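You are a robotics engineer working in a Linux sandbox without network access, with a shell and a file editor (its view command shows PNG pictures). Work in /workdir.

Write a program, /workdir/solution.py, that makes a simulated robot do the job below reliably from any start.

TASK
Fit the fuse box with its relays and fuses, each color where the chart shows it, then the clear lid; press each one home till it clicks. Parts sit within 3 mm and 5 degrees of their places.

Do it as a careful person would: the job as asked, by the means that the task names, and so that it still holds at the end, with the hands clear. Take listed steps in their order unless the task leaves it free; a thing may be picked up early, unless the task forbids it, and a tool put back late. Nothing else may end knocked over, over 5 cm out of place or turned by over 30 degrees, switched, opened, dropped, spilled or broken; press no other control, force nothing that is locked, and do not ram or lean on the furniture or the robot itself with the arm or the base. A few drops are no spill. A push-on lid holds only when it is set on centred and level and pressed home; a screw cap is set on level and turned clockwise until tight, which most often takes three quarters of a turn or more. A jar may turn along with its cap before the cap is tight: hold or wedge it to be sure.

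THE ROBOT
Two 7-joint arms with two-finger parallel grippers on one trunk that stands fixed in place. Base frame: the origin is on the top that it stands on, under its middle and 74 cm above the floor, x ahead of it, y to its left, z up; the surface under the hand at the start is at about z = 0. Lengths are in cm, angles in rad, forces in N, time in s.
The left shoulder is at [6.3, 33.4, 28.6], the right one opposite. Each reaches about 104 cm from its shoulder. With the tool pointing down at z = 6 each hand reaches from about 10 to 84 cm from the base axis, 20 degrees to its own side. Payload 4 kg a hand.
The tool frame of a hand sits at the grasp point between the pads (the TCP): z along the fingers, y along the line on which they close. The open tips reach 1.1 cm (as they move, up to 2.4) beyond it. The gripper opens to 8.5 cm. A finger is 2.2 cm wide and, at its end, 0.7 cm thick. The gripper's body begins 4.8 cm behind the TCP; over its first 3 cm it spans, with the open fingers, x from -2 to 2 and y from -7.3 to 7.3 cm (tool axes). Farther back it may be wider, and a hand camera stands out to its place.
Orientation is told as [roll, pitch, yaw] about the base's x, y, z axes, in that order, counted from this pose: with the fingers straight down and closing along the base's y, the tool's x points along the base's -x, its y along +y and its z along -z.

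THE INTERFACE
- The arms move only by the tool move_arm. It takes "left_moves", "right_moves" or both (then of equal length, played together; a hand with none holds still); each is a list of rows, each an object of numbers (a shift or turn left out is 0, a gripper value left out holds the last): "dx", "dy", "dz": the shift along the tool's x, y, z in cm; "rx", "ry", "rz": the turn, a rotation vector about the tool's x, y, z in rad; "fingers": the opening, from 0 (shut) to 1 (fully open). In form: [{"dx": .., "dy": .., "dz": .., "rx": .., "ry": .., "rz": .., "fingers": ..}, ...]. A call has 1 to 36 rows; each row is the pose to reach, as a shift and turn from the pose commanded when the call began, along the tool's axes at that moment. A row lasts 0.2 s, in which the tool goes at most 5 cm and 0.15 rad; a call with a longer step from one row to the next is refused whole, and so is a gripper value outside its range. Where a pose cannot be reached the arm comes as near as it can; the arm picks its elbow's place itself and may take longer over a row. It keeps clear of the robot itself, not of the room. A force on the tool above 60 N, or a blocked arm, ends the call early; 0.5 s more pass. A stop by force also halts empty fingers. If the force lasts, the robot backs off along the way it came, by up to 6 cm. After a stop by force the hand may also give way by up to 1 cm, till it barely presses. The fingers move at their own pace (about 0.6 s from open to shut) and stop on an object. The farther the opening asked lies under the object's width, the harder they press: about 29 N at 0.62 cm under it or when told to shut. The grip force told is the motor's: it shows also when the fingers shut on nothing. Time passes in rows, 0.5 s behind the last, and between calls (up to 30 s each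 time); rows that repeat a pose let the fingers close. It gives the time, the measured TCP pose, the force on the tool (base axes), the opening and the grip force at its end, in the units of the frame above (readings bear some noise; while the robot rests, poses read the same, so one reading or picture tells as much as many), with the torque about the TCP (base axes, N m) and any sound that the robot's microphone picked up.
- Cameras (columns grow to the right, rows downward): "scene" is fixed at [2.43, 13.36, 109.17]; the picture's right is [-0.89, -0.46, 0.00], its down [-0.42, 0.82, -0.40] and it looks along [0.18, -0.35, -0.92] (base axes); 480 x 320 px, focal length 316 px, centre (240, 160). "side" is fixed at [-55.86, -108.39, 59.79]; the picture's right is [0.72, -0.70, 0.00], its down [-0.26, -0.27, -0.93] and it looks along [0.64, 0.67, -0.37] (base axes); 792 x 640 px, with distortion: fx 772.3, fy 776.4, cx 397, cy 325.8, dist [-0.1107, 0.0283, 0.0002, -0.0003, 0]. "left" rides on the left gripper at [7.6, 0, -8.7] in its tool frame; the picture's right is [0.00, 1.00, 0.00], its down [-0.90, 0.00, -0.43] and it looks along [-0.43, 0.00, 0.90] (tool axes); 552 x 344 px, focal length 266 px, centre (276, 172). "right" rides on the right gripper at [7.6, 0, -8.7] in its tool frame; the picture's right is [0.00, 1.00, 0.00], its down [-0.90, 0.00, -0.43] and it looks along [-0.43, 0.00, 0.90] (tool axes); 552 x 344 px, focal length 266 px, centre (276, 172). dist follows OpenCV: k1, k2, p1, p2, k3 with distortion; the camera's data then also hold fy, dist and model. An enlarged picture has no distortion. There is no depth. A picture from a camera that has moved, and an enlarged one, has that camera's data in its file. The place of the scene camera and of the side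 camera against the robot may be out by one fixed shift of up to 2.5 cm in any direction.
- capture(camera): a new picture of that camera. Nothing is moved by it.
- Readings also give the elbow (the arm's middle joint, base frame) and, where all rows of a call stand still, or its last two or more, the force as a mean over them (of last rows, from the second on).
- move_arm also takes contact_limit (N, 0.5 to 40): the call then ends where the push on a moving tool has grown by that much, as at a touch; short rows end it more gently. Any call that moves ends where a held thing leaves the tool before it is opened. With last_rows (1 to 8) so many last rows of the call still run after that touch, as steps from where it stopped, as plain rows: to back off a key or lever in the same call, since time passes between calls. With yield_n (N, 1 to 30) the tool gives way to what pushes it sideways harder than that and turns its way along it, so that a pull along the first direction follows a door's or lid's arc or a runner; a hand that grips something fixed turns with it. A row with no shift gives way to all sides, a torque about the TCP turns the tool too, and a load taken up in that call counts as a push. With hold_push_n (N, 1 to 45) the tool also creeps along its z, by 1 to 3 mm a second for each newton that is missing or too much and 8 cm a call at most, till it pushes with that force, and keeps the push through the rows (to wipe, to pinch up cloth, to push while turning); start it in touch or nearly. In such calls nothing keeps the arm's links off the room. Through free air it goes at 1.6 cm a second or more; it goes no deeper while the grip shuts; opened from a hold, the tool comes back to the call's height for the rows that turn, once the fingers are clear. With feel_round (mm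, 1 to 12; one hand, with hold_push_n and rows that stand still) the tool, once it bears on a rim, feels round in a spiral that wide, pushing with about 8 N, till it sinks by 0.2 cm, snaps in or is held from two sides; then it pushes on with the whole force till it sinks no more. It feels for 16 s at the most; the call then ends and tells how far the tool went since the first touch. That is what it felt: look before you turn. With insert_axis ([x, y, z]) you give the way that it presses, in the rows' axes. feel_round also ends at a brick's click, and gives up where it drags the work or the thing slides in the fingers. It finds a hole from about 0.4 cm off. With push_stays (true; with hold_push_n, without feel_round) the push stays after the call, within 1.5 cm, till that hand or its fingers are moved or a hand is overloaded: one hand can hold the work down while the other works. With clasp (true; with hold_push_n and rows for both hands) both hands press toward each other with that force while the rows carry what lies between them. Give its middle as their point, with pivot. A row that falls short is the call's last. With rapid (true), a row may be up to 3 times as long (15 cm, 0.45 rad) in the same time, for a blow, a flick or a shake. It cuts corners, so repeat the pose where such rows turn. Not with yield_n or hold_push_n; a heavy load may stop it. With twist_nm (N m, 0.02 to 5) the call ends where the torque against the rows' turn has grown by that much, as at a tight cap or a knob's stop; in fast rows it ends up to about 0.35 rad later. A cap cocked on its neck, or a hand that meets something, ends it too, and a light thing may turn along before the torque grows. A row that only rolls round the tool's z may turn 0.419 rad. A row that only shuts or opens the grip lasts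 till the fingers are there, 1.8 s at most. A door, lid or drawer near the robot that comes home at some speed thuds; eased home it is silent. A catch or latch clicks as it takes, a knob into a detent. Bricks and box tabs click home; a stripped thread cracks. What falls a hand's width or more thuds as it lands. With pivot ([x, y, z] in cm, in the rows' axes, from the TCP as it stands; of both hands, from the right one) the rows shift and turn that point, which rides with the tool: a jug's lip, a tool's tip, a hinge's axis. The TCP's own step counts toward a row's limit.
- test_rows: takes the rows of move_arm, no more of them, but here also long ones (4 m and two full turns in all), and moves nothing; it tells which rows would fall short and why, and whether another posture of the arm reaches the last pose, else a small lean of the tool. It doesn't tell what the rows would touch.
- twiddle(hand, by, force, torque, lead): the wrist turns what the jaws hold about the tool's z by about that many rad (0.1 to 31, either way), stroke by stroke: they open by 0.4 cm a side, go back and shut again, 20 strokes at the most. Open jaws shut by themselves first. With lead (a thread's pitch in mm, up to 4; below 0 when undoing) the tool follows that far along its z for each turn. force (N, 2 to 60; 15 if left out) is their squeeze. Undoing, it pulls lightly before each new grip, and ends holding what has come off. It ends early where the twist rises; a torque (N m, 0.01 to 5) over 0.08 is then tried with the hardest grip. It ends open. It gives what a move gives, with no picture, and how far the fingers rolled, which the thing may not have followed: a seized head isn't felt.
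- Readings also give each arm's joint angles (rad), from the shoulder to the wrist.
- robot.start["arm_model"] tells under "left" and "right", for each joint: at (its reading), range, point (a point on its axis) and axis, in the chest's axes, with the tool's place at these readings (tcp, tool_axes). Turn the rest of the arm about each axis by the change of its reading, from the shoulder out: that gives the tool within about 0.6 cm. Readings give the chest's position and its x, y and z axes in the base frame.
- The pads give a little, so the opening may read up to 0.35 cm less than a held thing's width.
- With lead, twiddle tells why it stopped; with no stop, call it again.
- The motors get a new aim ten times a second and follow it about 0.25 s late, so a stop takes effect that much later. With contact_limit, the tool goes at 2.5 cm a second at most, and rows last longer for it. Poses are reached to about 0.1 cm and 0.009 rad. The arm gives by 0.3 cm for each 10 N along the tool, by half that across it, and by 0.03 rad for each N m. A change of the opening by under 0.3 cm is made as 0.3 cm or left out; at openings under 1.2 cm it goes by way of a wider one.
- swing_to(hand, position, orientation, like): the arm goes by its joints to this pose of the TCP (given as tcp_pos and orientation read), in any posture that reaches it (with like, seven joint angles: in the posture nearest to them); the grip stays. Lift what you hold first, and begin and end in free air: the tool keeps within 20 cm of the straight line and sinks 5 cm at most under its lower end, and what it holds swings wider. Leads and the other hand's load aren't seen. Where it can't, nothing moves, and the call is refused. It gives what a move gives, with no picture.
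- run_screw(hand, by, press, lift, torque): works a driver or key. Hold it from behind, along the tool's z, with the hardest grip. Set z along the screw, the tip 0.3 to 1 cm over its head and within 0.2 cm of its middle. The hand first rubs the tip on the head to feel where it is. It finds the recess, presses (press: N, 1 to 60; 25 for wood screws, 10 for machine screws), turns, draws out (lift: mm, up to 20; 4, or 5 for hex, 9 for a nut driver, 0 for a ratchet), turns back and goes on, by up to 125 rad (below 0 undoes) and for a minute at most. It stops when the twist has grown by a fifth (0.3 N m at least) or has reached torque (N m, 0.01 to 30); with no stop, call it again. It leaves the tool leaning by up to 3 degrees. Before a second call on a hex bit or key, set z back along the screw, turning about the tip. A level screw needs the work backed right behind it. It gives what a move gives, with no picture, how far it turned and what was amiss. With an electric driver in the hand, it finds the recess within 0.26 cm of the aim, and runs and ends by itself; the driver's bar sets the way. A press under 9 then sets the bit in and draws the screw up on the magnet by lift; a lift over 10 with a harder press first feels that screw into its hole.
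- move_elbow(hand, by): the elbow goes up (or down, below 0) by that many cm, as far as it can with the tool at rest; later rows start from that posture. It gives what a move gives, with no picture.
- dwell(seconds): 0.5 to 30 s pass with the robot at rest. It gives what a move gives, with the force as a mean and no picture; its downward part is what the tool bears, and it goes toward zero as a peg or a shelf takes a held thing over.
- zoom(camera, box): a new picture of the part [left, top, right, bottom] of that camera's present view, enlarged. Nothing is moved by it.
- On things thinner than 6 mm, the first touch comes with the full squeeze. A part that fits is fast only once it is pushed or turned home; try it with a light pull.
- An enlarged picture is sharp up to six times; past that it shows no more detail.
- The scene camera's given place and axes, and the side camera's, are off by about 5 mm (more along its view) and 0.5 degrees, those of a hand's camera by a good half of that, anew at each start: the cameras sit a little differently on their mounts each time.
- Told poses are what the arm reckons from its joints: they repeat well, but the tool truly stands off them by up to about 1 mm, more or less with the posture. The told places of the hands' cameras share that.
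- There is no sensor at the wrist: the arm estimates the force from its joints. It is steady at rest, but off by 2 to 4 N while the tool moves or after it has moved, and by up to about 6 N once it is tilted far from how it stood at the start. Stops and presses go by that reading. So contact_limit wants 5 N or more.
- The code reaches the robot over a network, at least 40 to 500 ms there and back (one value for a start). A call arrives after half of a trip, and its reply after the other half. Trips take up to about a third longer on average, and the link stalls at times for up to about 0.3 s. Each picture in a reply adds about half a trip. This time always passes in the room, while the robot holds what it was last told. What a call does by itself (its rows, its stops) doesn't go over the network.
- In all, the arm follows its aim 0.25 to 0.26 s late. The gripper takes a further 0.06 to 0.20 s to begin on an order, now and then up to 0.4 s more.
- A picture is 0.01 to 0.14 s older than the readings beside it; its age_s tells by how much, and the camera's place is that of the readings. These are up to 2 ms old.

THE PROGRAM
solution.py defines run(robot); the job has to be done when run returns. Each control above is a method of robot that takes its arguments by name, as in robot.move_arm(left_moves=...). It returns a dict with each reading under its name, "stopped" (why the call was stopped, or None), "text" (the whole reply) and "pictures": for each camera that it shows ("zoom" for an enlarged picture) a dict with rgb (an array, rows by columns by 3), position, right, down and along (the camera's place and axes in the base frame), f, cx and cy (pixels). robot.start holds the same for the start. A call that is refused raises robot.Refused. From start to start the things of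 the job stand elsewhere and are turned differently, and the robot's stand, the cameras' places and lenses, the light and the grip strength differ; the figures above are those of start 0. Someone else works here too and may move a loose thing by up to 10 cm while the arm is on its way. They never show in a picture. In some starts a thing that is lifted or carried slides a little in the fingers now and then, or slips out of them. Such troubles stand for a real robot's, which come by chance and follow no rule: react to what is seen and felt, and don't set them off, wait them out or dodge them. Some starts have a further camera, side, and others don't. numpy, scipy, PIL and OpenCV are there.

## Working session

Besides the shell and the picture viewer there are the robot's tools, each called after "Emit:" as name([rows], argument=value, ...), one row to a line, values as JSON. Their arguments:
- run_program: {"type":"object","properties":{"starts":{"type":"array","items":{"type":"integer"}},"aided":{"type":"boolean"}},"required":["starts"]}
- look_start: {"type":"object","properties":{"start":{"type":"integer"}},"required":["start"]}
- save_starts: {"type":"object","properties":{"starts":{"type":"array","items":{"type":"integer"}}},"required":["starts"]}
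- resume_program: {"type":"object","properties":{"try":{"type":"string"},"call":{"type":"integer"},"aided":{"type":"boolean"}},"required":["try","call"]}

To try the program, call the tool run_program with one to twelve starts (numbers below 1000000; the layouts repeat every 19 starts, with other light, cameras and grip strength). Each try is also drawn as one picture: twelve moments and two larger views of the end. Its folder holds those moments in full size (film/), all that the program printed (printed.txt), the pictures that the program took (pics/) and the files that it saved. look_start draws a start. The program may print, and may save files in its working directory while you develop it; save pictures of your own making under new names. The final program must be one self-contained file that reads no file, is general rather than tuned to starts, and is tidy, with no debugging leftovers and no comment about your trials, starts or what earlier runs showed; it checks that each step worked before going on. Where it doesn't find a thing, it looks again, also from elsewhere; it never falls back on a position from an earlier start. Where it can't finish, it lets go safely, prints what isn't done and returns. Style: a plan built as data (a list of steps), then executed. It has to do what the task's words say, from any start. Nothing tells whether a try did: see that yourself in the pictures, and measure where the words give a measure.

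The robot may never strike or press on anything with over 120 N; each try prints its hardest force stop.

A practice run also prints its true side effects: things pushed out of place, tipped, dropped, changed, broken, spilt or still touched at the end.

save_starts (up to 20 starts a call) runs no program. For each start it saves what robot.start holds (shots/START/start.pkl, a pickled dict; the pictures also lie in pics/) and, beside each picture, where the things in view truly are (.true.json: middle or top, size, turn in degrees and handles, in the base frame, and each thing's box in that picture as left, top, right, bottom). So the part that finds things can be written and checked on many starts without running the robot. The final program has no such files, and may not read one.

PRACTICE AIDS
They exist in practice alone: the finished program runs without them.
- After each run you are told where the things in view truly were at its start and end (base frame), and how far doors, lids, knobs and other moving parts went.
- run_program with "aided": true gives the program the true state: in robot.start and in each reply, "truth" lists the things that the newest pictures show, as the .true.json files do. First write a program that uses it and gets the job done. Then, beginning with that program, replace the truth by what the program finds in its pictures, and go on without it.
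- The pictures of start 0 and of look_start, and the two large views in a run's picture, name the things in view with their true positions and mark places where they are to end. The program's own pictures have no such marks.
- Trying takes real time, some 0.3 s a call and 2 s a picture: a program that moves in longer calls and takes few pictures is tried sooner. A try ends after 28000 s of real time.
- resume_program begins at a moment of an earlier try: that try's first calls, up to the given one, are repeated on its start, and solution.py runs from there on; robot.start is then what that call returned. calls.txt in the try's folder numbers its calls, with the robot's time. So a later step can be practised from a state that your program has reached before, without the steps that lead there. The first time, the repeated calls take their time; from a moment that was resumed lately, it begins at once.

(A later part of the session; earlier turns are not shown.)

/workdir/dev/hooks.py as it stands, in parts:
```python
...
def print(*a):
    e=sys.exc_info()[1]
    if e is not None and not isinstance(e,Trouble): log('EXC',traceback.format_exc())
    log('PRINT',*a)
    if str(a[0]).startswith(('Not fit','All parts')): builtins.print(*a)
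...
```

Emit:
run_program(starts=[123,124,125,126,127,128,129], aided=false)

```text
start 123: the program ran to its end; ended at 1851 s after 800 calls; force stops 0; side effects: none; picture: runs/029_start123/film.png
truly, at the start (base frame, cm): green fuse middle [23.6, -8.6, 0.7], turned -118.0 degrees; pink fuse middle [35.2, -11.5, 0.7], turned 177.0 degrees; red fuse middle [29.1, 23.4, 0.7], turned 135.0 degrees; blue fuse middle [26.2, 6.8, 0.7], turned -61.0 degrees; yellow fuse middle [34.7, 6.8, 0.7], turned 74.0 degrees; blue fuse middle [7.9, 6.5, 0.7], turned 76.0 degrees; pink fuse middle [33.6, 1.0, 0.7], turned 0.0 degrees; yellow fuse middle [25.8, -3.9, 0.7], turned 96.0 degrees; red fuse middle [37.7, 16.6, 0.7], turned 81.0 degrees; green fuse middle [40.8, -5.9, 0.7], turned 116.0 degrees; gray relay middle [72.8, 18.3, 1.2], turned 110.0 degrees; orange relay middle [40.8, 24.2, 1.2], turned -26.0 degrees; white relay middle [81.9, 34.4, 1.2], turned 67.0 degrees; gray relay middle [58.2, -4.3, 1.2], turned 20.0 degrees; clear lid middle [87.6, -2.6, 2.9], turned 79.0 degrees; fuse chart middle [53.0, -27.7, 13.3], turned -173.0 degrees
truly, at the end (base frame, cm): green fuse middle [44.8, 10.6, 4.2], turned -180.0 degrees; pink fuse middle [55.6, 10.6, 4.2], turned -180.0 degrees; red fuse middle [48.4, 10.6, 4.2], turned -180.0 degrees; blue fuse middle [48.4, 6.2, 4.2], turned -180.0 degrees; yellow fuse middle [44.8, 6.2, 4.2], turned 180.0 degrees; blue fuse middle [59.2, 10.6, 4.2], turned 0.0 degrees; pink fuse middle [55.6, 6.2, 4.2], turned 180.0 degrees; yellow fuse middle [52.0, 10.6, 4.2], turned -180.0 degrees; red fuse middle [52.0, 6.2, 4.2], turned -180.0 degrees; green fuse middle [59.2, 6.2, 4.2], turned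 -180.0 degrees; gray relay middle [44.8, 1.5, 4.8], turned 180.0 degrees; orange relay middle [54.4, 1.5, 4.8], turned 180.0 degrees; white relay middle [49.6, 1.5, 4.8], turned 180.0 degrees; gray relay middle [59.2, 1.5, 4.8], turned 180.0 degrees; clear lid middle [52.0, 6.0, 6.2], turned 0.0 degrees
fit socket 3: the left hand did not get there: stopped (left hand): the held thing left the tool; the commanded pose is now the measured one
fit socket 4: the left hand did not get there: stopped (left hand): the held thing left the tool; the commanded pose is now the measured one
fit socket 10: the left hand did not get there: stopped (left hand): the held thing left the tool; the commanded pose is now the measured one
All parts and the lid have clicked home.

start 124: the program ran to its end; ended at 1859 s after 941 calls; force stops 0; side effects: none; picture: runs/029_start124/film.png
truly, at the start (base frame, cm): green fuse middle [41.8, -5.1, 0.7], turned 98.0 degrees; pink fuse middle [27.4, 27.6, 0.7], turned -174.0 degrees; red fuse middle [28.0, -12.3, 0.7], turned -9.0 degrees; blue fuse middle [33.2, 9.0, 0.7], turned 149.0 degrees; yellow fuse middle [46.9, -8.1, 0.7], turned -28.0 degrees; blue fuse middle [16.6, 14.5, 0.7], turned -162.0 degrees; pink fuse middle [20.5, -0.2, 0.7], turned -67.0 degrees; yellow fuse middle [39.6, 17.1, 0.7], turned -30.0 degrees; red fuse middle [24.7, 0.4, 0.7], turned -176.0 degrees; green fuse middle [6.4, 12.1, 0.7], turned -91.0 degrees; gray relay middle [72.4, 23.3, 1.2], turned 30.0 degrees; orange relay middle [53.1, 21.9, 1.2], turned 122.0 degrees; white relay middle [46.3, 26.5, 1.2], turned -136.0 degrees; gray relay middle [64.7, 15.3, 1.2], turned -85.0 degrees; clear lid middle [92.1, 4.8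, 2.9], turned 30.0 degrees; fuse chart middle [56.9, -28.4, 13.3], turned 176.0 degrees
truly, at the end (base frame, cm): green fuse middle [59.2, 6.2, 4.2], turned -180.0 degrees; pink fuse middle [55.6, 10.6, 4.2], turned -180.0 degrees; red fuse middle [48.4, 10.6, 4.2], turned -180.0 degrees; blue fuse middle [48.4, 6.2, 4.2], turned 180.0 degrees; yellow fuse middle [52.0, 10.6, 4.2], turned -179.0 degrees; blue fuse middle [59.2, 10.6, 4.2], turned 0.0 degrees; pink fuse middle [55.6, 6.2, 4.2], turned -180.0 degrees; yellow fuse middle [44.8, 6.2, 4.2], turned 179.0 degrees; red fuse middle [52.0, 6.2, 4.2], turned -180.0 degrees; green fuse middle [44.8, 10.6, 4.2], turned -180.0 degrees; gray relay middle [44.8, 1.5, 4.8], turned -180.0 degrees; orange relay middle [54.4, 1.5, 4.8], turned 180.0 degrees; white relay middle [49.6, 1.5, 4.8], turned -180.0 degrees; gray relay middle [59.2, 1.5, 4.8], turned -180.0 degrees; clear lid middle [52.0, 6.0, 6.2], turned -180.0 degrees
fit socket 2: the left hand did not get there: stopped (left hand): the held thing left the tool; the commanded pose is now the measured one
fit socket 5: the right hand did not get there: stopped (right hand): the held thing left the tool; the commanded pose is now the measured one
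fit socket 7: the fingers did not close on the red fuse
fit socket 7: the red fuse is not where it was
fit socket 10: the left hand did not get there: stopped (left hand): the held thing left the tool; the commanded pose is now the measured one
fit the lid: the right hand did not get there: stopped in row 5 (right hand): the held thing left the tool; the commanded pose is now the measured one
All parts and the lid have clicked home.

start 125: the program ran to its end; ended at 2190 s after 1019 calls; force stops 0; side effects: none; picture: runs/029_start125/film.png
truly, at the start (base frame, cm): green fuse middle [27.2, -7.7, 0.7], turned -107.0 degrees; pink fuse middle [14.3, 2.4, 0.7], turned -176.0 degrees; red fuse middle [20.3, 9.7, 0.7], turned -73.0 degrees; blue fuse middle [43.7, -7.9, 0.7], turned -7.0 degrees; yellow fuse middle [35.0, -4.9, 0.7], turned 86.0 degrees; blue fuse middle [50.5, 17.3, 0.7], turned 86.0 degrees; pink fuse middle [31.2, 12.0, 0.7], turned 67.0 degrees; yellow fuse middle [27.7, 26.0, 0.7], turned -15.0 degrees; red fuse middle [9.9, 14.9, 0.7], turned -5.0 degrees; green fuse middle [22.1, 26.1, 0.7], turned -78.0 degrees; gray relay middle [87.3, 27.7, 1.2], turned -18.0 degrees; orange relay middle [56.9, 22.5, 1.2], turned -25.0 degrees; white relay middle [95.7, 6.0, 1.2], turned 72.0 degrees; gray relay middle [73.0, 17.0, 1.2], turned 29.0 degrees; clear lid middle [79.7, 1.0, 2.9], turned 99.0 degrees; fuse chart middle [46.1, -29.0, 13.3], turned 169.0 degrees
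truly, at the end (base frame, cm): green fuse middle [59.2, 6.2, 4.2], turned -180.0 degrees; pink fuse middle [55.6, 10.6, 4.2], turned -180.0 degrees; red fuse middle [52.0, 6.2, 4.2], turned -180.0 degrees; blue fuse middle [59.2, 10.6, 4.2], turned -180.0 degrees; yellow fuse middle [44.8, 6.2, 4.2], turned 180.0 degrees; blue fuse middle [48.4, 6.2, 4.2], turned -180.0 degrees; pink fuse middle [55.6, 6.2, 4.2], turned -180.0 degrees; yellow fuse middle [52.0, 10.6, 4.2], turned 180.0 degrees; red fuse middle [48.4, 10.6, 4.2], turned 0.0 degrees; green fuse middle [44.8, 10.6, 4.2], turned 0.0 degrees; gray relay middle [44.8, 1.5, 4.8], turned 180.0 degrees; orange relay middle [54.4, 1.5, 4.8], turned 180.0 degrees; white relay middle [49.6, 1.5, 4.8], turned 180.0 degrees; gray relay middle [59.1, 1.5, 4.9], turned -180.0 degrees; clear lid middle [52.0, 6.0, 6.2], turned 0.0 degrees
measure the box with the left hand: the print on the box is not to be made out
fit socket 4: the left hand did not get there: stopped (left hand): the held thing left the tool; the commanded pose is now the measured one
fit socket 10: the right hand did not get there: stopped (right hand): the held thing left the tool; the commanded pose is now the measured one
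fit socket 13: the left hand did not get there: stopped (left hand): the held thing left the tool; the commanded pose is now the measured one
fit socket 14: the left hand did not get there: stopped (left hand): the held thing left the tool; the commanded pose is now the measured one
fit socket 14: the left hand did not get there: stopped (left hand): the held thing left the tool; the commanded pose is now the measured one
All parts and the lid have clicked home.

start 126: the program ran to its end; ended at 1776 s after 743 calls; force stops 0; side effects: none; picture: runs/029_start126/film.png
truly, at the start (base frame, cm): green fuse middle [27.0, 2.5, 0.7], turned 175.0 degrees; pink fuse middle [31.7, 3.4, 0.7], turned -108.0 degrees; red fuse middle [27.0, 8.8, 0.7], turned 88.0 degrees; blue fuse middle [51.4, 15.4, 0.7], turned -113.0 degrees; yellow fuse middle [34.2, 14.1, 0.7], turned 12.0 degrees; blue fuse middle [21.8, 3.4, 0.7], turned -135.0 degrees; pink fuse middle [43.2, -4.6, 0.7], turned 138.0 degrees; yellow fuse middle [11.4, 7.8, 0.7], turned -152.0 degrees; red fuse middle [34.7, -1.0, 0.7], turned 176.0 degrees; green fuse middle [36.3, 30.1, 0.7], turned -59.0 degrees; gray relay middle [63.1, -3.8, 1.2], turned -57.0 degrees; orange relay middle [48.1, 30.3, 1.2], turned 17.0 degrees; white relay middle [72.3, 30.0, 1.2], turned 126.0 degrees; gray relay middle [61.0, 23.5, 1.2], turned 61.0 degrees; clear lid middle [84.8, -2.3, 2.9], turned 19.0 degrees; fuse chart middle [55.7, -25.5, 13.3], turned -177.0 degrees
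truly, at the end (base frame, cm): green fuse middle [59.2, 6.2, 4.2], turned -180.0 degrees; pink fuse middle [55.6, 10.6, 4.2], turned -180.0 degrees; red fuse middle [48.4, 10.6, 4.2], turned -180.0 degrees; blue fuse middle [48.4, 6.2, 4.2], turned -180.0 degrees; yellow fuse middle [44.8, 6.2, 4.2], turned -180.0 degrees; blue fuse middle [59.2, 10.6, 4.2], turned -180.0 degrees; pink fuse middle [55.6, 6.2, 4.2], turned 180.0 degrees; yellow fuse middle [52.0, 10.6, 4.2], turned -180.0 degrees; red fuse middle [52.0, 6.2, 4.2], turned -180.0 degrees; green fuse middle [44.8, 10.6, 4.2], turned -180.0 degrees; gray relay middle [59.2, 1.5, 4.8], turned -180.0 degrees; orange relay middle [54.5, 1.5, 4.9], turned 180.0 degrees; white relay middle [49.6, 1.5, 4.8], turned -180.0 degrees; gray relay middle [44.8, 1.5, 4.8], turned 180.0 degrees; clear lid middle [52.0, 6.0, 6.2], turned -180.0 degrees
All parts and the lid have clicked home.

start 127: the program ran to its end; ended at 2101 s after 905 calls; force stops 0; side effects: none; picture: runs/029_start127/film.png
truly, at the start (base frame, cm): green fuse middle [46.0, -13.0, 0.7], turned -14.0 degrees; pink fuse middle [40.1, -18.9, 0.7], turned -60.0 degrees; red fuse middle [22.0, -27.9, 0.7], turned 145.0 degrees; blue fuse middle [29.0, -35.1, 0.7], turned -99.0 degrees; yellow fuse middle [29.5, -29.7, 0.7], turned -126.0 degrees; blue fuse middle [33.6, -42.1, 0.7], turned -149.0 degrees; pink fuse middle [4.3, -21.7, 0.7], turned -114.0 degrees; yellow fuse middle [38.6, -52.6, 0.7], turned 176.0 degrees; red fuse middle [10.9, -45.6, 0.7], turned 26.0 degrees; green fuse middle [41.5, -23.3, 0.7], turned 67.0 degrees; gray relay middle [9.4, 21.3, 1.2], turned -62.0 degrees; orange relay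 middle [39.2, 5.5, 1.2], turned -170.0 degrees; white relay middle [23.1, 35.8, 1.2], turned 140.0 degrees; gray relay middle [18.3, 6.3, 1.2], turned -3.0 degrees; clear lid middle [41.6, 20.4, 2.9], turned -4.0 degrees; fuse chart middle [60.5, -12.4, 13.3], turned -91.0 degrees
truly, at the end (base frame, cm): green fuse middle [28.8, -0.8, 4.2], turned -90.0 degrees; pink fuse middle [28.8, -4.4, 4.2], turned -90.0 degrees; red fuse middle [28.8, -8.0, 4.2], turned -90.0 degrees; blue fuse middle [28.8, -11.6, 4.2], turned -90.0 degrees; yellow fuse middle [28.8, -15.2, 4.2], turned 90.0 degrees; blue fuse middle [24.4, -0.8, 4.2], turned -90.0 degrees; pink fuse middle [24.4, -4.4, 4.2], turned -89.0 degrees; yellow fuse middle [24.4, -8.0, 4.2], turned -90.0 degrees; red fuse middle [24.4, -11.6, 4.2], turned -90.0 degrees; green fuse middle [24.4, -15.2, 4.2], turned -90.0 degrees; gray relay middle [33.5, -15.2, 4.8], turned -90.0 degrees; orange relay middle [33.5, -5.6, 4.8], turned -90.0 degrees; white relay middle [33.5, -10.4, 4.8], turned -90.0 degrees; gray relay middle [33.4, -0.8, 4.9], turned -90.0 degrees; clear lid middle [29.0, -8.0, 6.2], turned 90.0 degrees
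fit socket 5: the fingers did not close on the green fuse
fit socket 5: the green fuse is not where it was
fit socket 7: the left hand did not get there: stopped in row 4 (left hand): the held thing left the tool; the commanded pose is now the measured one
fit socket 9: the left hand did not get there: stopped (left hand): the held thing left the tool; the commanded pose is now the measured one
fit socket 9: the right hand did not get there: stopped in row 5 (right hand): the held thing left the tool; the commanded pose is now the measured one
All parts and the lid have clicked home.

start 128: the program ran to its end; ended at 2203 s after 840 calls; force stops 0; side effects: none; picture: runs/029_start128/film.png
truly, at the start (base frame, cm): green fuse middle [43.8, 29.5, 0.7], turned -31.0 degrees; pink fuse middle [30.1, -8.3, 0.7], turned 153.0 degrees; red fuse middle [33.6, 8.9, 0.7], turned -22.0 degrees; blue fuse middle [20.0, 28.7, 0.7], turned 62.0 degrees; yellow fuse middle [30.7, 18.6, 0.7], turned -110.0 degrees; blue fuse middle [48.1, -5.3, 0.7], turned 104.0 degrees; pink fuse middle [35.5, -9.2, 0.7], turned -25.0 degrees; yellow fuse middle [37.8, -3.5, 0.7], turned 96.0 degrees; red fuse middle [27.8, 1.4, 0.7], turned 95.0 degrees; green fuse middle [38.8, 12.0, 0.7], turned -78.0 degrees; gray relay middle [73.6, 10.9, 1.2], turned 140.0 degrees; orange relay middle [60.6, -7.6, 1.2], turned -166.0 degrees; white relay middle [70.8, -1.5, 1.2], turned 84.0 degrees; gray relay middle [52.3, 16.6, 1.2], turned 162.0 degrees; clear lid middle [90.9, 3.5, 2.9], turned -23.0 degrees; fuse chart middle [44.1, -26.7, 13.3], turned 172.0 degrees
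truly, at the end (base frame, cm): green fuse middle [44.8, 10.6, 4.2], turned -180.0 degrees; pink fuse middle [55.6, 10.6, 4.2], turned -180.0 degrees; red fuse middle [52.0, 6.2, 4.2], turned 180.0 degrees; blue fuse middle [59.2, 10.6, 4.2], turned 180.0 degrees; yellow fuse middle [52.0, 10.6, 4.2], turned -180.0 degrees; blue fuse middle [48.4, 6.2, 4.2], turned -180.0 degrees; pink fuse middle [55.6, 6.2, 4.2], turned 0.0 degrees; yellow fuse middle [44.8, 6.2, 4.2], turned -180.0 degrees; red fuse middle [48.4, 10.6, 4.2], turned -180.0 degrees; green fuse middle [59.2, 6.2, 4.2], turned -180.0 degrees; gray relay middle [44.8, 1.5, 4.8], turned 180.0 degrees; orange relay middle [54.4, 1.5, 4.8], turned 180.0 degrees; white relay middle [49.6, 1.5, 4.8], turned 180.0 degrees; gray relay middle [59.2, 1.5, 4.8], turned 180.0 degrees; clear lid middle [52.0, 6.0, 6.2], turned -180.0 degrees
fit socket 6: the left hand did not get there: stopped (left hand): the held thing left the tool; the commanded pose is now the measured one
fit socket 9: the left hand did not get there: stopped (left hand): the held thing left the tool; the commanded pose is now the measured one
All parts and the lid have clicked home.

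start 129: the program ran to its end; ended at 2034 s after 775 calls; force stops 0; side effects: none; picture: runs/029_start129/film.png
truly, at the start (base frame, cm): green fuse middle [9.1, -4.1, 0.7], turned 177.0 degrees; pink fuse middle [42.4, 8.3, 0.7], turned 123.0 degrees; red fuse middle [9.5, -18.8, 0.7], turned 19.0 degrees; blue fuse middle [45.8, 2.8, 0.7], turned -178.0 degrees; yellow fuse middle [41.7, 20.1, 0.7], turned 154.0 degrees; blue fuse middle [32.1, -34.4, 0.7], turned -72.0 degrees; pink fuse middle [35.9, -8.7, 0.7], turned -142.0 degrees; yellow fuse middle [37.5, 2.6, 0.7], turned -32.0 degrees; red fuse middle [23.0, -10.7, 0.7], turned -30.0 degrees; green fuse middle [21.7, -2.9, 0.7], turned -153.0 degrees; gray relay middle [15.4, 37.1, 1.2], turned 41.0 degrees; orange relay middle [10.8, 13.9, 1.2], turned -66.0 degrees; white relay middle [40.3, 40.7, 1.2], turned -109.0 degrees; gray relay middle [45.2, 27.3, 1.2], turned -118.0 degrees; clear lid middle [39.0, 57.8, 2.9], turned 118.0 degrees; fuse chart middle [63.1, 6.5, 13.3], turned -100.0 degrees
truly, at the end (base frame, cm): green fuse middle [24.4, 9.8, 4.2], turned -90.0 degrees; pink fuse middle [28.8, 20.6, 4.2], turned -90.0 degrees; red fuse middle [24.4, 13.4, 4.2], turned -90.0 degrees; blue fuse middle [28.8, 13.4, 4.2], turned -90.0 degrees; yellow fuse middle [28.8, 9.8, 4.2], turned -90.0 degrees; blue fuse middle [24.4, 24.2, 4.2], turned -90.0 degrees; pink fuse middle [24.4, 20.6, 4.2], turned -90.0 degrees; yellow fuse middle [24.4, 17.0, 4.2], turned -90.0 degrees; red fuse middle [28.8, 17.0, 4.2], turned -90.0 degrees; green fuse middle [28.8, 24.2, 4.2], turned -90.0 degrees; gray relay middle [33.5, 9.8, 4.8], turned -90.0 degrees; orange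 relay middle [33.5, 19.4, 4.8], turned -90.0 degrees; white relay middle [33.5, 14.6, 4.8], turned -90.0 degrees; gray relay middle [33.5, 24.2, 4.8], turned -90.0 degrees; clear lid middle [29.0, 17.0, 6.2], turned 90.0 degrees
All parts and the lid have clicked home.
```

```bash
cd /workdir && for d in runs/028_start* runs/029_start*; do echo "$d drops=$(grep -c 'held thing left' $d/printed.txt) other=$(grep -v 'held thing left' $d/printed.txt | grep -v 'All parts' | wc -l) done=$(grep -c 'All parts' $d/printed.txt)"; done; echo; for d in runs/028_start* runs/029_start*; do grep -H -v -e 'held thing left' -e 'All parts' $d/printed.txt; done; echo; grep -H 'lid.*held thing left' runs/028_start*/printed.txt runs/029_start*/printed.txt; ls runs/029_start124; md5sum solution.py
```

```text
runs/028_start111 drops=0 other=2 done=1
runs/028_start112 drops=0 other=3 done=1
runs/028_start113 drops=0 other=0 done=1
runs/028_start114 drops=6 other=0 done=1
runs/028_start115 drops=1 other=2 done=1
runs/028_start116 drops=1 other=2 done=1
runs/028_start117 drops=0 other=3 done=1
runs/028_start118 drops=0 other=5 done=1
runs/028_start119 drops=0 other=0 done=1
runs/028_start120 drops=1 other=3 done=1
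runs/028_start121 drops=0 other=0 done=1
runs/028_start122 drops=7 other=4 done=1
runs/029_start123 drops=3 other=0 done=1
runs/029_start124 drops=4 other=2 done=1
runs/029_start125 drops=5 other=1 done=1
runs/029_start126 drops=0 other=0 done=1
runs/029_start127 drops=3 other=2 done=1
runs/029_start128 drops=2 other=0 done=1
runs/029_start129 drops=0 other=0 done=1

runs/028_start111/printed.txt:fit socket 4: the fingers did not close on the gray relay
runs/028_start111/printed.txt:fit socket 4: the gray relay is not where it was
runs/028_start112/printed.txt:fit socket 2: the orange relay is not as it was
runs/028_start112/printed.txt:fit socket 2: the orange relay is not as it was
runs/028_start112/printed.txt:fit the lid: the lid is not where it was
runs/028_start115/printed.txt:fit socket 10: the fingers did not close on the blue fuse
runs/028_start115/printed.txt:fit socket 10: the blue fuse is not where it was
runs/028_start116/printed.txt:fit socket 4: the fingers did not close on the gray relay
runs/028_start116/printed.txt:fit socket 4: the gray relay is not where it was
runs/028_start117/printed.txt:fit socket 1: the fingers met something above the gray relay
runs/028_start117/printed.txt:fit socket 4: the fingers did not close on the gray relay
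runs/028_start117/printed.txt:fit socket 4: the gray relay is not where it was
runs/028_start118/printed.txt:fit socket 3: the white relay is not as it was
runs/028_start118/printed.txt:fit socket 3: the white relay is not as it was
runs/028_start118/printed.txt:fit socket 3: the white relay is not as it was
runs/028_start118/printed.txt:fit socket 6: the fingers did not close on the pink fuse
runs/028_start118/printed.txt:fit socket 6: the pink fuse is not where it was
runs/028_start120/printed.txt:fit socket 3: the fingers did not close on the white relay
runs/028_start120/printed.txt:fit socket 3: the white relay is not where it was
runs/028_start120/printed.txt:fit socket 6: the pink fuse is not as it was
runs/028_start122/printed.txt:fit socket 4: the fingers did not close on the gray relay
runs/028_start122/printed.txt:fit socket 4: the gray relay is not where it was
runs/028_start122/printed.txt:fit socket 13: the left hand did not get there: it fell short
runs/028_start122/printed.txt:fit socket 13: the red fuse is not as it was
runs/029_start124/printed.txt:fit socket 7: the fingers did not close on the red fuse
runs/029_start124/printed.txt:fit socket 7: the red fuse is not where it was
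runs/029_start125/printed.txt:measure the box with the left hand: the print on the box is not to be made out
runs/029_start127/printed.txt:fit socket 5: the fingers did not close on the green fuse
runs/029_start127/printed.txt:fit socket 5: the green fuse is not where it was

runs/028_start122/printed.txt:fit the lid: the left hand did not get there: stopped in row 7 (left hand): the held thing left the tool; the commanded pose is now the measured one
runs/028_start122/printed.txt:fit the lid: the left hand did not get there: stopped (left hand): the held thing left the tool; the commanded pose is now the measured one
runs/029_start124/printed.txt:fit the lid: the right hand did not get there: stopped in row 5 (right hand): the held thing left the tool; the commanded pose is now the measured one
calls.txt
film
film.png
pics
printed.txt
solution.py
4519ac9fc43edfb3b1e03af0d0fe0962  solution.py
```

View /workdir/runs/029_start124/film.png

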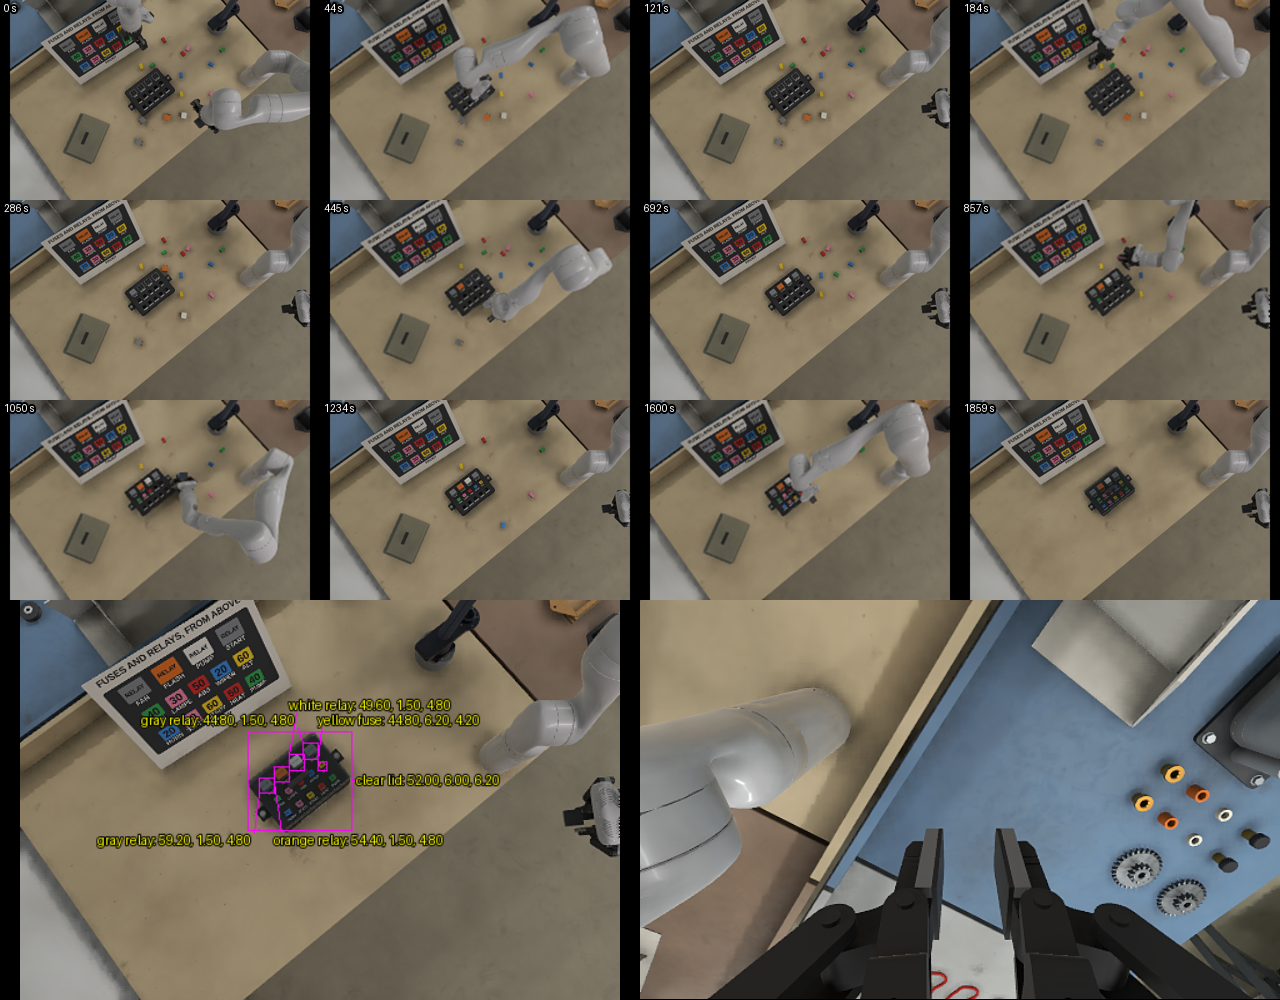

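```bash
cd /workdir && grep -n -i -E "symmetr|either way|half.turn|way round" solution.py | head -30 && python3 - <<'P'
import json,glob
f=sorted(glob.glob('shots/0/**/*.true.json',recursive=True))[0]
print(f); d=json.load(open(f))
for t in (d if isinstance(d,list) else d.get('things',d)): print(t)
P
```

```text
shots/0/pics/000_left.true.json
{'name': 'green fuse', 'centre': [32.4, -30.2, 0.7], 'size': [1.7, 1.4, 2.9], 'yaw': 127.0, 'tilt': 90, 'foot_top_z': [0.0, 1.4]}
{'name': 'pink fuse', 'centre': [36.0, -22.3, 0.7], 'size': [1.7, 1.4, 2.9], 'yaw': 175.0, 'tilt': 90, 'foot_top_z': [0.0, 1.4]}
{'name': 'red fuse', 'centre': [19.4, -8.3, 0.7], 'size': [1.7, 1.4, 2.9], 'yaw': 96.0, 'tilt': 90, 'foot_top_z': [0.0, 1.4]}
{'name': 'blue fuse', 'centre': [16.8, -57.3, 0.7], 'size': [1.7, 1.4, 2.9], 'yaw': -128.0, 'tilt': 90, 'foot_top_z': [0.0, 1.4]}
{'name': 'yellow fuse', 'centre': [14.9, -0.5, 0.7], 'size': [1.7, 1.4, 2.9], 'yaw': 38.0, 'tilt': 90, 'foot_top_z': [0.0, 1.4]}
{'name': 'blue fuse', 'centre': [44.5, -45.3, 0.7], 'size': [1.7, 1.4, 2.9], 'yaw': 147.0, 'tilt': 90, 'foot_top_z': [0.0, 1.4], 'box': [0, 26, 5, 40]}
{'name': 'pink fuse', 'centre': [19.2, -27.4, 0.7], 'size': [1.7, 1.4, 2.9], 'yaw': -5.0, 'tilt': 90, 'foot_top_z': [0.0, 1.4]}
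{'name': 'yellow fuse', 'centre': [34.5, -42.2, 0.7], 'size': [1.7, 1.4, 2.9], 'yaw': -2.0, 'tilt': 90, 'foot_top_z': [0.0, 1.4]}
{'name': 'red fuse', 'centre': [39.7, -11.1, 0.7], 'size': [1.7, 1.4, 2.9], 'yaw': -45.0, 'tilt': 90, 'foot_top_z': [0.0, 1.4]}
{'name': 'green fuse', 'centre': [45.0, -17.7, 0.7], 'size': [1.7, 1.4, 2.9], 'yaw': -94.0, 'tilt': 90, 'foot_top_z': [0.0, 1.4], 'box': [179, 20, 196, 44]}
{'name': 'gray relay', 'centre': [15.7, 4.9, 1.2], 'size': [3.0, 2.4, 3.6], 'yaw': -90.0, 'tilt': 90, 'foot_top_z': [0.0, 2.4]}
{'name': 'orange relay', 'centre': [11.6, -14.3, 1.2], 'size': [3.0, 2.4, 3.6], 'yaw': -142.0, 'tilt': 90, 'foot_top_z': [0.0, 2.4]}
{'name': 'white relay', 'centre': [18.9, 13.4, 1.2], 'size': [3.0, 2.4, 3.6], 'yaw': 20.0, 'tilt': 90, 'foot_top_z': [0.0, 2.4]}
{'name': 'gray relay', 'centre': [41.9, 2.4, 1.2], 'size': [3.0, 2.4, 3.6], 'yaw': -59.0, 'tilt': 90, 'foot_top_z': [0.0, 2.4], 'box': [317, 0, 349, 24]}
{'name': 'clear lid', 'centre': [35.7, 22.1, 2.9], 'size': [21.6, 15.6, 5.8], 'yaw': -107.0, 'tilt': 0, 'foot_top_z': [0.0, 5.8], 'box': [414, 0, 552, 42]}
{'name': 'fuse chart', 'centre': [60.1, -13.0, 13.3], 'size': [42.0, 19.3, 26.5], 'yaw': -94.0, 'tilt': 0, 'foot_top_z': [0.0, 26.5], 'box': [0, 63, 402, 299]}
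```

```bash
cd /workdir && wc -l src/*.py && cat src/g_plan.py
```

```text
   116 src/a_head.py
   251 src/b_arm.py
   242 src/c_see.py
   343 src/c_tparts.py
   133 src/d_rig.py
   279 src/e_place.py
   303 src/f_survey.py
   202 src/g_plan.py
   149 src/h_work.py
   179 src/i_job.py
  2197 total
# ---------------------------------------------------------------------------- planning a move

# A way to hold a thing: the tool's pose, the thing's pose in the tool, its width, the opening before.
Grasp = namedtuple("Grasp", "tool held width opening cost")
# Take a thing with a grasp, coming from one posture; set it at a goal, coming from another.
Move = namedtuple("Move", "cost hand grasp take goal put")
RELEASE_GAP = 0.7
ON_ANY_SIDE = [ON_WIDE_SIDE @ turn("z", quarter * np.pi / 2) for quarter in range(4)]


def grasps(thing, axes, slants, skews=(0.0,), offsets=((0.0, 0.0),), gap=1.2):
    """Grasps that close along the level ones of a thing's axes; axes and slants map to their costs.

    A slant above zero has the camera on the upper side; a skew turns the thing as the fingers
    shut; an offset moves the pads along the thing and up.
    """
    kind, frame = thing.kind, thing.frame
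    up = int(np.abs(frame[2, :3]).argmax())
    normal, half = frame[:3, up] * np.sign(frame[2, up]), kind.half[up]
    level_axes, found = [axis for axis in axes if axis != up and abs(frame[2, axis]) < 0.6], []
    for axis, sign, slant, (along, higher) in itertools.product(level_axes, (1, -1), slants, offsets):
        across, pins = sign * frame[:3, axis], kind.pins * (axis == 2)
        width, length = 2 * kind.half[axis] + pins, 2 * kind.half[3 - up - axis]
        ahead = 0.45 * abs(np.sin(slant))
        if abs(slant) > 0.6:
            ahead = min(ahead, max(length / 2, 0.7) - 0.25 - PAD_HALF * np.cos(slant))
        height = max(half - kind.grip, 0.2 - half + PAD_HALF * abs(np.sin(slant))) + higher * half
        level = pose(np.column_stack([np.cross(normal, across), across, -normal]),
                     carry(frame, (0, 0, -pins / 2)) + height * normal)
        tool = shift(ahead * np.sign(slant) + along) @ turn("y", slant) @ shift(z=-finger_reach(width))
        held = np.linalg.inv(level @ tool) @ frame
        for skew in skews:
            opening = round(width * np.cos(skew) + min(length, 3.4) * abs(np.sin(skew)) + gap, 1)
            cost = axes[axis] + 6 * abs(across[2]) + slants[slant] + 3 * abs(skew) + abs(along) + 2 * higher
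            found.append(Grasp(level @ turn("z", skew) @ tool, held, width, min(opening, FULL_OPENING), cost))
    return found


def top_grasps(thing):
    """Grasps with which an upright thing can be set in; a little slanted where the arm needs the room."""
    axes = {1: 0} if thing.kind is LID else {0: 0, 1: 0.2}
    return grasps(thing, axes, {0.0: 0}) + grasps(thing, axes, {0.25: 5, -0.25: 5}, offsets=((0.0, 0.2),))


def slanted_grasps(thing):
    """Grasps from the side of a lying part's top end, which allow a quarter turn to upright."""
    found = grasps(thing, {0: 0, 1: 0}, {0.87: 0, 0.97: 0.4, 0.78: 0.4, -0.72: 1.5})
    return [grasp for grasp in found if grasp.held[2, 2] < 0]


def any_grasps(thing, cramped):
    """Grasps good enough to carry a thing elsewhere; with many more where it lies cramped."""
    axes = {0: 2, 1: 0} if thing.kind is LID else {0: 0, 1: 0, 2: 0.7}
    slants = np.arange(-0.8, 1.15, 0.1) if cramped else (0, 0.25, 0.5, 0.75, 0.9, -0.25, -0.5, -0.75)
    slants = {slant: 1.5 * abs(slant) + (slant < -0.01) for slant in slants}
    if not cramped:
        return grasps(thing, axes, slants)
    offsets = list(itertools.product((0.0, 0.6, -0.6), (0.0, 0.35)))
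    return grasps(thing, axes, slants, (0.0, 0.2, -0.2, 0.4, -0.4, 0.6, -0.6), offsets, 0.7)


def approach(tools, kind):
    """The poses by which the hand comes to each of some poses: along its fingers, then straight down."""
    raised = shift(z=1.5 + kind.pins) @ tools
    return np.stack([raised @ shift(z=-STAND_OFF), raised @ shift(z=-STAND_OFF / 2), raised, tools], -3)


class Planner:
    """Finds moves that bring a thing nearer to being fitted."""

    def __init__(self, place):
        self.place, self.rig = place, place.rig

    def entries(self, hand, tools, costs, kind, space, way):
        """Cheapest first: (cost, index, posture) from which a hand gets to one of some poses."""
        roomy = np.flatnonzero(space.room_for_hand(tools) > 0.1)
        paths = approach(tools[roomy], kind)
        index, joints, strain = self.rig.arms[hand].postures(paths[:, 0])
        totals = costs[roomy][index] + strain + way(joints)
        order = np.argsort(totals)
        for start in range(0, len(order), 100):
            some = order[start:start + 100]
            clear = space.stroke(joints[some], paths[index[some], 1:])[1]
            totals[some] += 0.6 * np.maximum(0, 3.5 - space.clearance(joints[some]))
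            for i in sorted(some[clear > 0.1], key=totals.item):
                yield totals[i], roomy[index[i]], joints[i]

    def takes(self, thing, options, without, hands):
        """The best few (cost, hand, grasp, posture) for taking a thing."""
        found = []
        for hand, opening in itertools.product(hands, {grasp.opening for grasp in options}):
            some = [grasp for grasp in options if grasp.opening == opening]
            tools, costs = np.array([grasp.tool for grasp in some]), np.array([grasp.cost for grasp in some])
            space, best = self.place.space(hand, opening, without=without), {}
            for cost, i, joints in self.entries(hand, tools, costs, thing.kind, space,
                                                lambda joints: self.place.effort(hand, joints) * (thing is without)):
                best.setdefault(i, (cost, hand, some[i], joints))
                if len(best) > 5:
                    break
            found += best.values()
        return sorted(found, key=lambda take: take[0])[:24]

    def puts(self, hand, grasp, start, thing, goals, costs, without):
        """Cheapest first: (cost, goal, posture) for setting a held thing at one of some goals."""
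        tools = goals @ np.linalg.inv(grasp.held)
        load = None if any(map(self.place.on_box, goals[:1, :3, 3])) else (thing.kind, grasp.held)
        space = self.place.space(hand, grasp.width + RELEASE_GAP, load, without)
        for cost, i, joints in self.entries(hand, tools, costs, thing.kind, space,
                                            lambda joints: 0.4 * np.abs(joints - start).max(1)
                                            + self.place.aversion(hand, joints)):
            yield cost, goals[i], joints

    def passable(self, thing, move):
        """Whether the arm finds its way to the thing, and with it to the goal."""
        place, hand = self.place, move.hand
        empty = place.space(hand, move.grasp.opening)
        laden = place.space(hand, move.grasp.width, (thing.kind, move.grasp.held), thing)
        return (place.route(hand, self.rig.joints(hand), move.take, empty) is not None
                and place.route(hand, move.take, move.put, laden) is not None)

    def move(self, thing, options, goals, costs, sequel=None):
        """The cheapest move of a thing to one of some goals, or None.

        sequel(thing there, hand) tells what the move after it would cost that hand.
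        """
        best, sequels = None, {}
        for cost, hand, grasp, take in self.takes(thing, options, thing, HANDS) if len(goals) else ():
            if best and cost + costs.min() > best.cost - 0.4:
                break
            found, allowed = best, len(sequels) + 24
            for more, goal, put in self.puts(hand, grasp, take, thing, goals, costs, thing):
                if (found and cost + more > found.cost - 0.3) or len(sequels) > allowed:
                    break
                key = goal.tobytes()
                if key not in sequels:
                    sequels[key] = {h: sequel(Thing(thing.colour, goal, True), h) if sequel else 0 for h in HANDS}
                after = min(max(0, later - 0.8) + 0.8 * (h != hand) for h, later in sequels[key].items())
                if cost + more + after < (found.cost if found else np.inf):
                    found = Move(cost + more + after, hand, grasp, take, goal, put)
            if found is not best and self.passable(thing, found):
                best = found
        return best

    def bench_goals(self, thing, attitudes, avoid=None):
        """Poses at free spots, near the box, handy for the arms and away from a point to avoid; and their costs."""
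        room = 10.0 if thing.kind is LID else 3.5
        spots, gaps = self.place.free_spots(room, thing)
        spans = np.array([np.linalg.norm(spots[:, :2] - arm.shoulder[:2], axis=1) for arm in self.rig.arms.values()])
        costs = (np.linalg.norm(spots - self.place.box[:3, 3], axis=1) / 40
                 + np.linalg.norm(spots - thing.position, axis=1) / 80
                 + np.maximum(0, room + 5 - gaps) / 4 + np.maximum(0, np.abs(spans - 48).min(0) - 8) / 5)
        for spot in self.place.trouble_spots():
            costs += np.linalg.norm(spots[:, :2] - spot[:2], axis=1) < 4
        if avoid is not None:
            away = np.linalg.norm((spots - avoid)[:, :2], axis=1)
            costs += np.maximum(0, room + 18 - away) / 2
            costs[away < np.linalg.norm((thing.position - avoid)[:2]) + 4] = np.inf
        chosen = []
        for i in np.argsort(costs)[:np.isfinite(costs).sum()]:
            if len(chosen) < 16 and all(np.linalg.norm(spots[i] - spots[j]) > 5 for j in chosen):
                chosen.append(i)
        turns = [turn("z", yaw) @ resting(thing.kind, attitude)
                 for attitude in attitudes for yaw in np.arange(0, 6.2, np.pi / 6)]
        goals = np.array([shift(*spots[i]) @ t for i in chosen for t in turns])
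        return goals.reshape(-1, 4, 4), np.repeat(costs[chosen], len(turns))

    def relocate(self, thing, sequel=None, avoid=None):
        """A move to a free spot on the bench."""
        as_it_is = [ON_HEAD] if thing.frame[2, 2] < -0.7 and sequel is None else []
        goals = self.bench_goals(thing, [np.eye(4)] if thing.upright else ON_ANY_SIDE + as_it_is, avoid)
        return ((thing.mishaps < 3 and self.move(thing, any_grasps(thing, False), *goals, sequel))
                or self.move(thing, any_grasps(thing, True), *goals, sequel))

    def put_aside(self, hand, thing, grasp):
        """A goal on the bench for a thing that is held, and the posture to come from."""
        joints, space = self.rig.joints(hand), self.place.space(hand)
        goals = self.bench_goals(thing, [np.eye(4)] + ON_ANY_SIDE * (thing.kind is not LID))
        for _, goal, posture in itertools.islice(self.puts(hand, grasp, joints, thing, *goals, None), 12):
            if self.place.route(hand, joints, posture, space) is not None:
                return goal, posture
        raise Trouble(f"there is no place to put the {thing}")

    def next_move(self, thing, socket):
        """The next move of a thing on its way to its socket, or None."""
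        home = self.place.box @ shift(socket.x, socket.y, socket.kind.seat)
        homes, flips = np.array([home, home @ turn("z", np.pi)]), np.array([0, 0 if thing.kind is LID else 6.0])

        def seating(there, hand):
            takes = self.takes(there, top_grasps(there), thing, [hand])
            return min((cost + next(self.puts(hand, grasp, take, there, homes, flips, thing), [np.inf])[0] - 0.4
                        for cost, _, grasp, take in takes), default=np.inf)

        def standing(there, hand):
            return min((take[0] for take in self.takes(there, slanted_grasps(there), thing, [hand])), default=np.inf)

        move, settled = None, not (leaning(thing.frame) or thing in self.place.strays())
        if settled and thing.upright:
            move = self.move(thing, top_grasps(thing), homes, flips)
        elif settled and abs(thing.frame[2, 2]) < 0.5:
            move = self.move(thing, slanted_grasps(thing), *self.bench_goals(thing, [np.eye(4)]), seating)
        return (move or self.relocate(thing, seating if thing.upright else standing)
                or self.relocate(thing, avoid=thing.position))
```

```bash
cd /workdir && cat src/i_job.py
```

```text
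# ---------------------------------------------------------------------------- the job

# A step of the plan is tried so many times; the job ends at a vital one that does not work.
Step = namedtuple("Step", "name action tries vital")
MOST_ROUNDS = 45
FAULTS = (Trouble, ArithmeticError, LookupError, TypeError, ValueError, cv2.error)


class Job:
    """The actions of the plan, and the way back from a trouble."""

    def __init__(self, robot):
        self.rig = Rig(robot)
        self.place = Workplace(self.rig)
        self.survey, self.planner = Survey(self.place), Planner(self.place)
        self.worker = Worker(self.survey)
        self.colours, self.rounds = {LID_SOCKET: "black"}, Counter()

    def fold_arms(self):
        for hand in HANDS:
            tool = self.rig.tool(hand)
            self.rig.glide(hand, [shift(z=max(0.1, 33 - tool[2, 3])) @ tool], opening=3)
        self.park_arms()

    def park_arms(self):
        for hand in sorted(HANDS, key=lambda hand: self.rig.tool(hand)[2, 3], reverse=True):
            self.place.park(hand)

    def read_chart(self):
        if not self.survey.boxes:
            raise Trouble("the box is not measured")
        self.colours.update(zip(SOCKETS, self.survey.read_chart()))
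        self.place.doubt = 0.0

    def find_things(self):
        self.park_arms()
        self.survey.align_scene()
        needed = Counter(map(family, self.colours.values()))
        self.survey.search(lambda: not needed - Counter(family(thing.colour) for thing in self.place.loose),
                           self.place.box[:3, 3])

    def choose(self, colour):
        """The handiest loose thing of a colour; failing that, one of a like colour to look at again."""
        place = self.place

        def kin():
            return [thing for thing in place.loose if family(thing.colour) == family(colour)]

        def likely():
            return [thing for thing in kin()
                    if not thing.dubious and (thing.colour == colour or len(thing.looks) < 2)]

        def rank(thing):
            doubts = thing.mishaps // 3 + 2 * thing.dubious + (thing.colour != colour) * (1 + len(thing.looks))
            return doubts, -thing.moves, apart(thing.frame, place.box)

        if not likely() and not self.survey.search(likely, place.box[:3, 3], colour):
            if KIND_OF[colour] is LID:  # its handle does not stand out against the box
                place.loose.append(Thing(colour, place.box @ shift(z=LID.seat), sought=True))
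            if not kin():
                raise Trouble(f"nothing {colour} is to be found")
        thing = min(kin(), key=rank)
        thing.measured &= thing.colour == colour
        return thing

    def fit(self, socket):
        """Bring a thing of the socket's colour home in it, move by move."""
        place = self.place
        while socket not in place.fitted:
            self.rounds[socket] += 1
            if self.rounds[socket] > MOST_ROUNDS:
                raise Trouble("the moves lead nowhere")
            colour = self.colours[socket]
            thing = next(iter(place.strays()), None) or self.choose(colour)
            try:
                if not thing.measured:
                    self.survey.inspect(thing)
                    continue
                wanted = thing.colour == colour
                move = self.planner.next_move(thing, socket) if wanted else self.planner.relocate(thing)
                if move:
                    self.worker.carry_out(thing, move, socket)
                else:
                    self.make_room(thing)
            except Trouble:
                thing.mishaps += 1
                thing.measured &= thing.mishaps < 2
                raise

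    def make_room(self, thing):
        """Measure or move away a neighbour of a thing that no hand gets at."""
        gaps = {other: min(block_distance(thing.position, block) for block in other.blocks())
                for other in self.place.loose if other is not thing}
        for other in sorted((other for other in gaps if gaps[other] < 12), key=gaps.get):
            if not other.measured:
                return self.survey.inspect(other)
            move = self.planner.relocate(other, avoid=thing.position)
            if move:
                return self.worker.carry_out(other, move)
        raise Trouble(f"no hand gets at the {thing}")

    def complete(self):
        """Fit what had to be left out at first."""
        for socket in SOCKETS:
            self.fit(socket)

    def recover(self, failures):
        """Leave the place of a trouble, and put down what the hand holds or look for what it has lost.

        At every second failure of a step it looks whether things have been moved.
        """
        place, worker = self.place, self.worker
        if worker.slipped():
            where, lost = self.rig.tool(place.load.hand)[:3, 3], place.load.thing
            place.load, known = None, set(place.loose)
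            worker.back_out()
            self.survey.search(lambda: any(family(thing.colour) == family(lost.colour)
                                           for thing in set(place.loose) - known), where, lost.colour)
            return
        worker.back_out()
        if place.load:
            hand, thing, grasp, _ = place.load
            goal, posture = self.planner.put_aside(hand, thing, grasp)
            worker.carry_to(posture)
            worker.set_down(goal)
            thing.measured = False
        if place.loose and failures and failures % 2 == 0:
            self.survey.overlook(place.box[:3, 3])

    def attempt(self, step):
        """Try a step till it works; tells whether it did."""
        for failures in range(step.tries):
            try:
                self.recover(failures)
                step.action()
                return True
            except FAULTS as fault:
                print(f"{step.name}: {fault}")
                if not self.worker.slipped():
                    self.place.shun()
        return False

    def clear_hands(self):
        """End with empty hands and the arms at rest."""
        step = Step("clear the hands", self.park_arms, 4, False)
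        if not self.attempt(step) and self.place.load:
            with suppress(Trouble):
                self.worker.give_up()
            self.attempt(step)

    def unfitted(self):
        return [f"{self.colours.get(socket, 'a')} {socket.kind.name}" if socket.kind is not LID else "lid"
                for socket in [*SOCKETS, LID_SOCKET] if socket not in self.place.fitted]


def make_plan(job):
    """The steps in their order: the relays, the fuses, then the lid."""
    survey = job.survey
    return [Step("fold the arms", job.fold_arms, 3, True),
            Step("find the box and the chart", survey.find_box_and_chart, 2, True),
            *(Step(f"measure the box with the {hand} hand", partial(survey.calibrate, hand), 2, False)
              for hand in HANDS),
            Step("read the chart", job.read_chart, 3, True),
            Step("find the parts", job.find_things, 2, False),
            *(Step(f"fit socket {number}", partial(job.fit, socket), 8, False)
              for number, socket in enumerate(SOCKETS, 1)),
            Step("check the fitted parts", partial(survey.check_fitted, job.colours), 2, False),
            Step("fit what is left", job.complete, 12, True),
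            Step("fit the lid", partial(job.fit, LID_SOCKET), 12, True)]


def run(robot):
    job = Job(robot)
    for step in make_plan(job):
        if not job.attempt(step) and step.vital:
            break
    job.clear_hands()
    unfitted = job.unfitted()
    print("Not fitted: " + ", ".join(unfitted) + "." if unfitted else "All parts and the lid have clicked home.")
```

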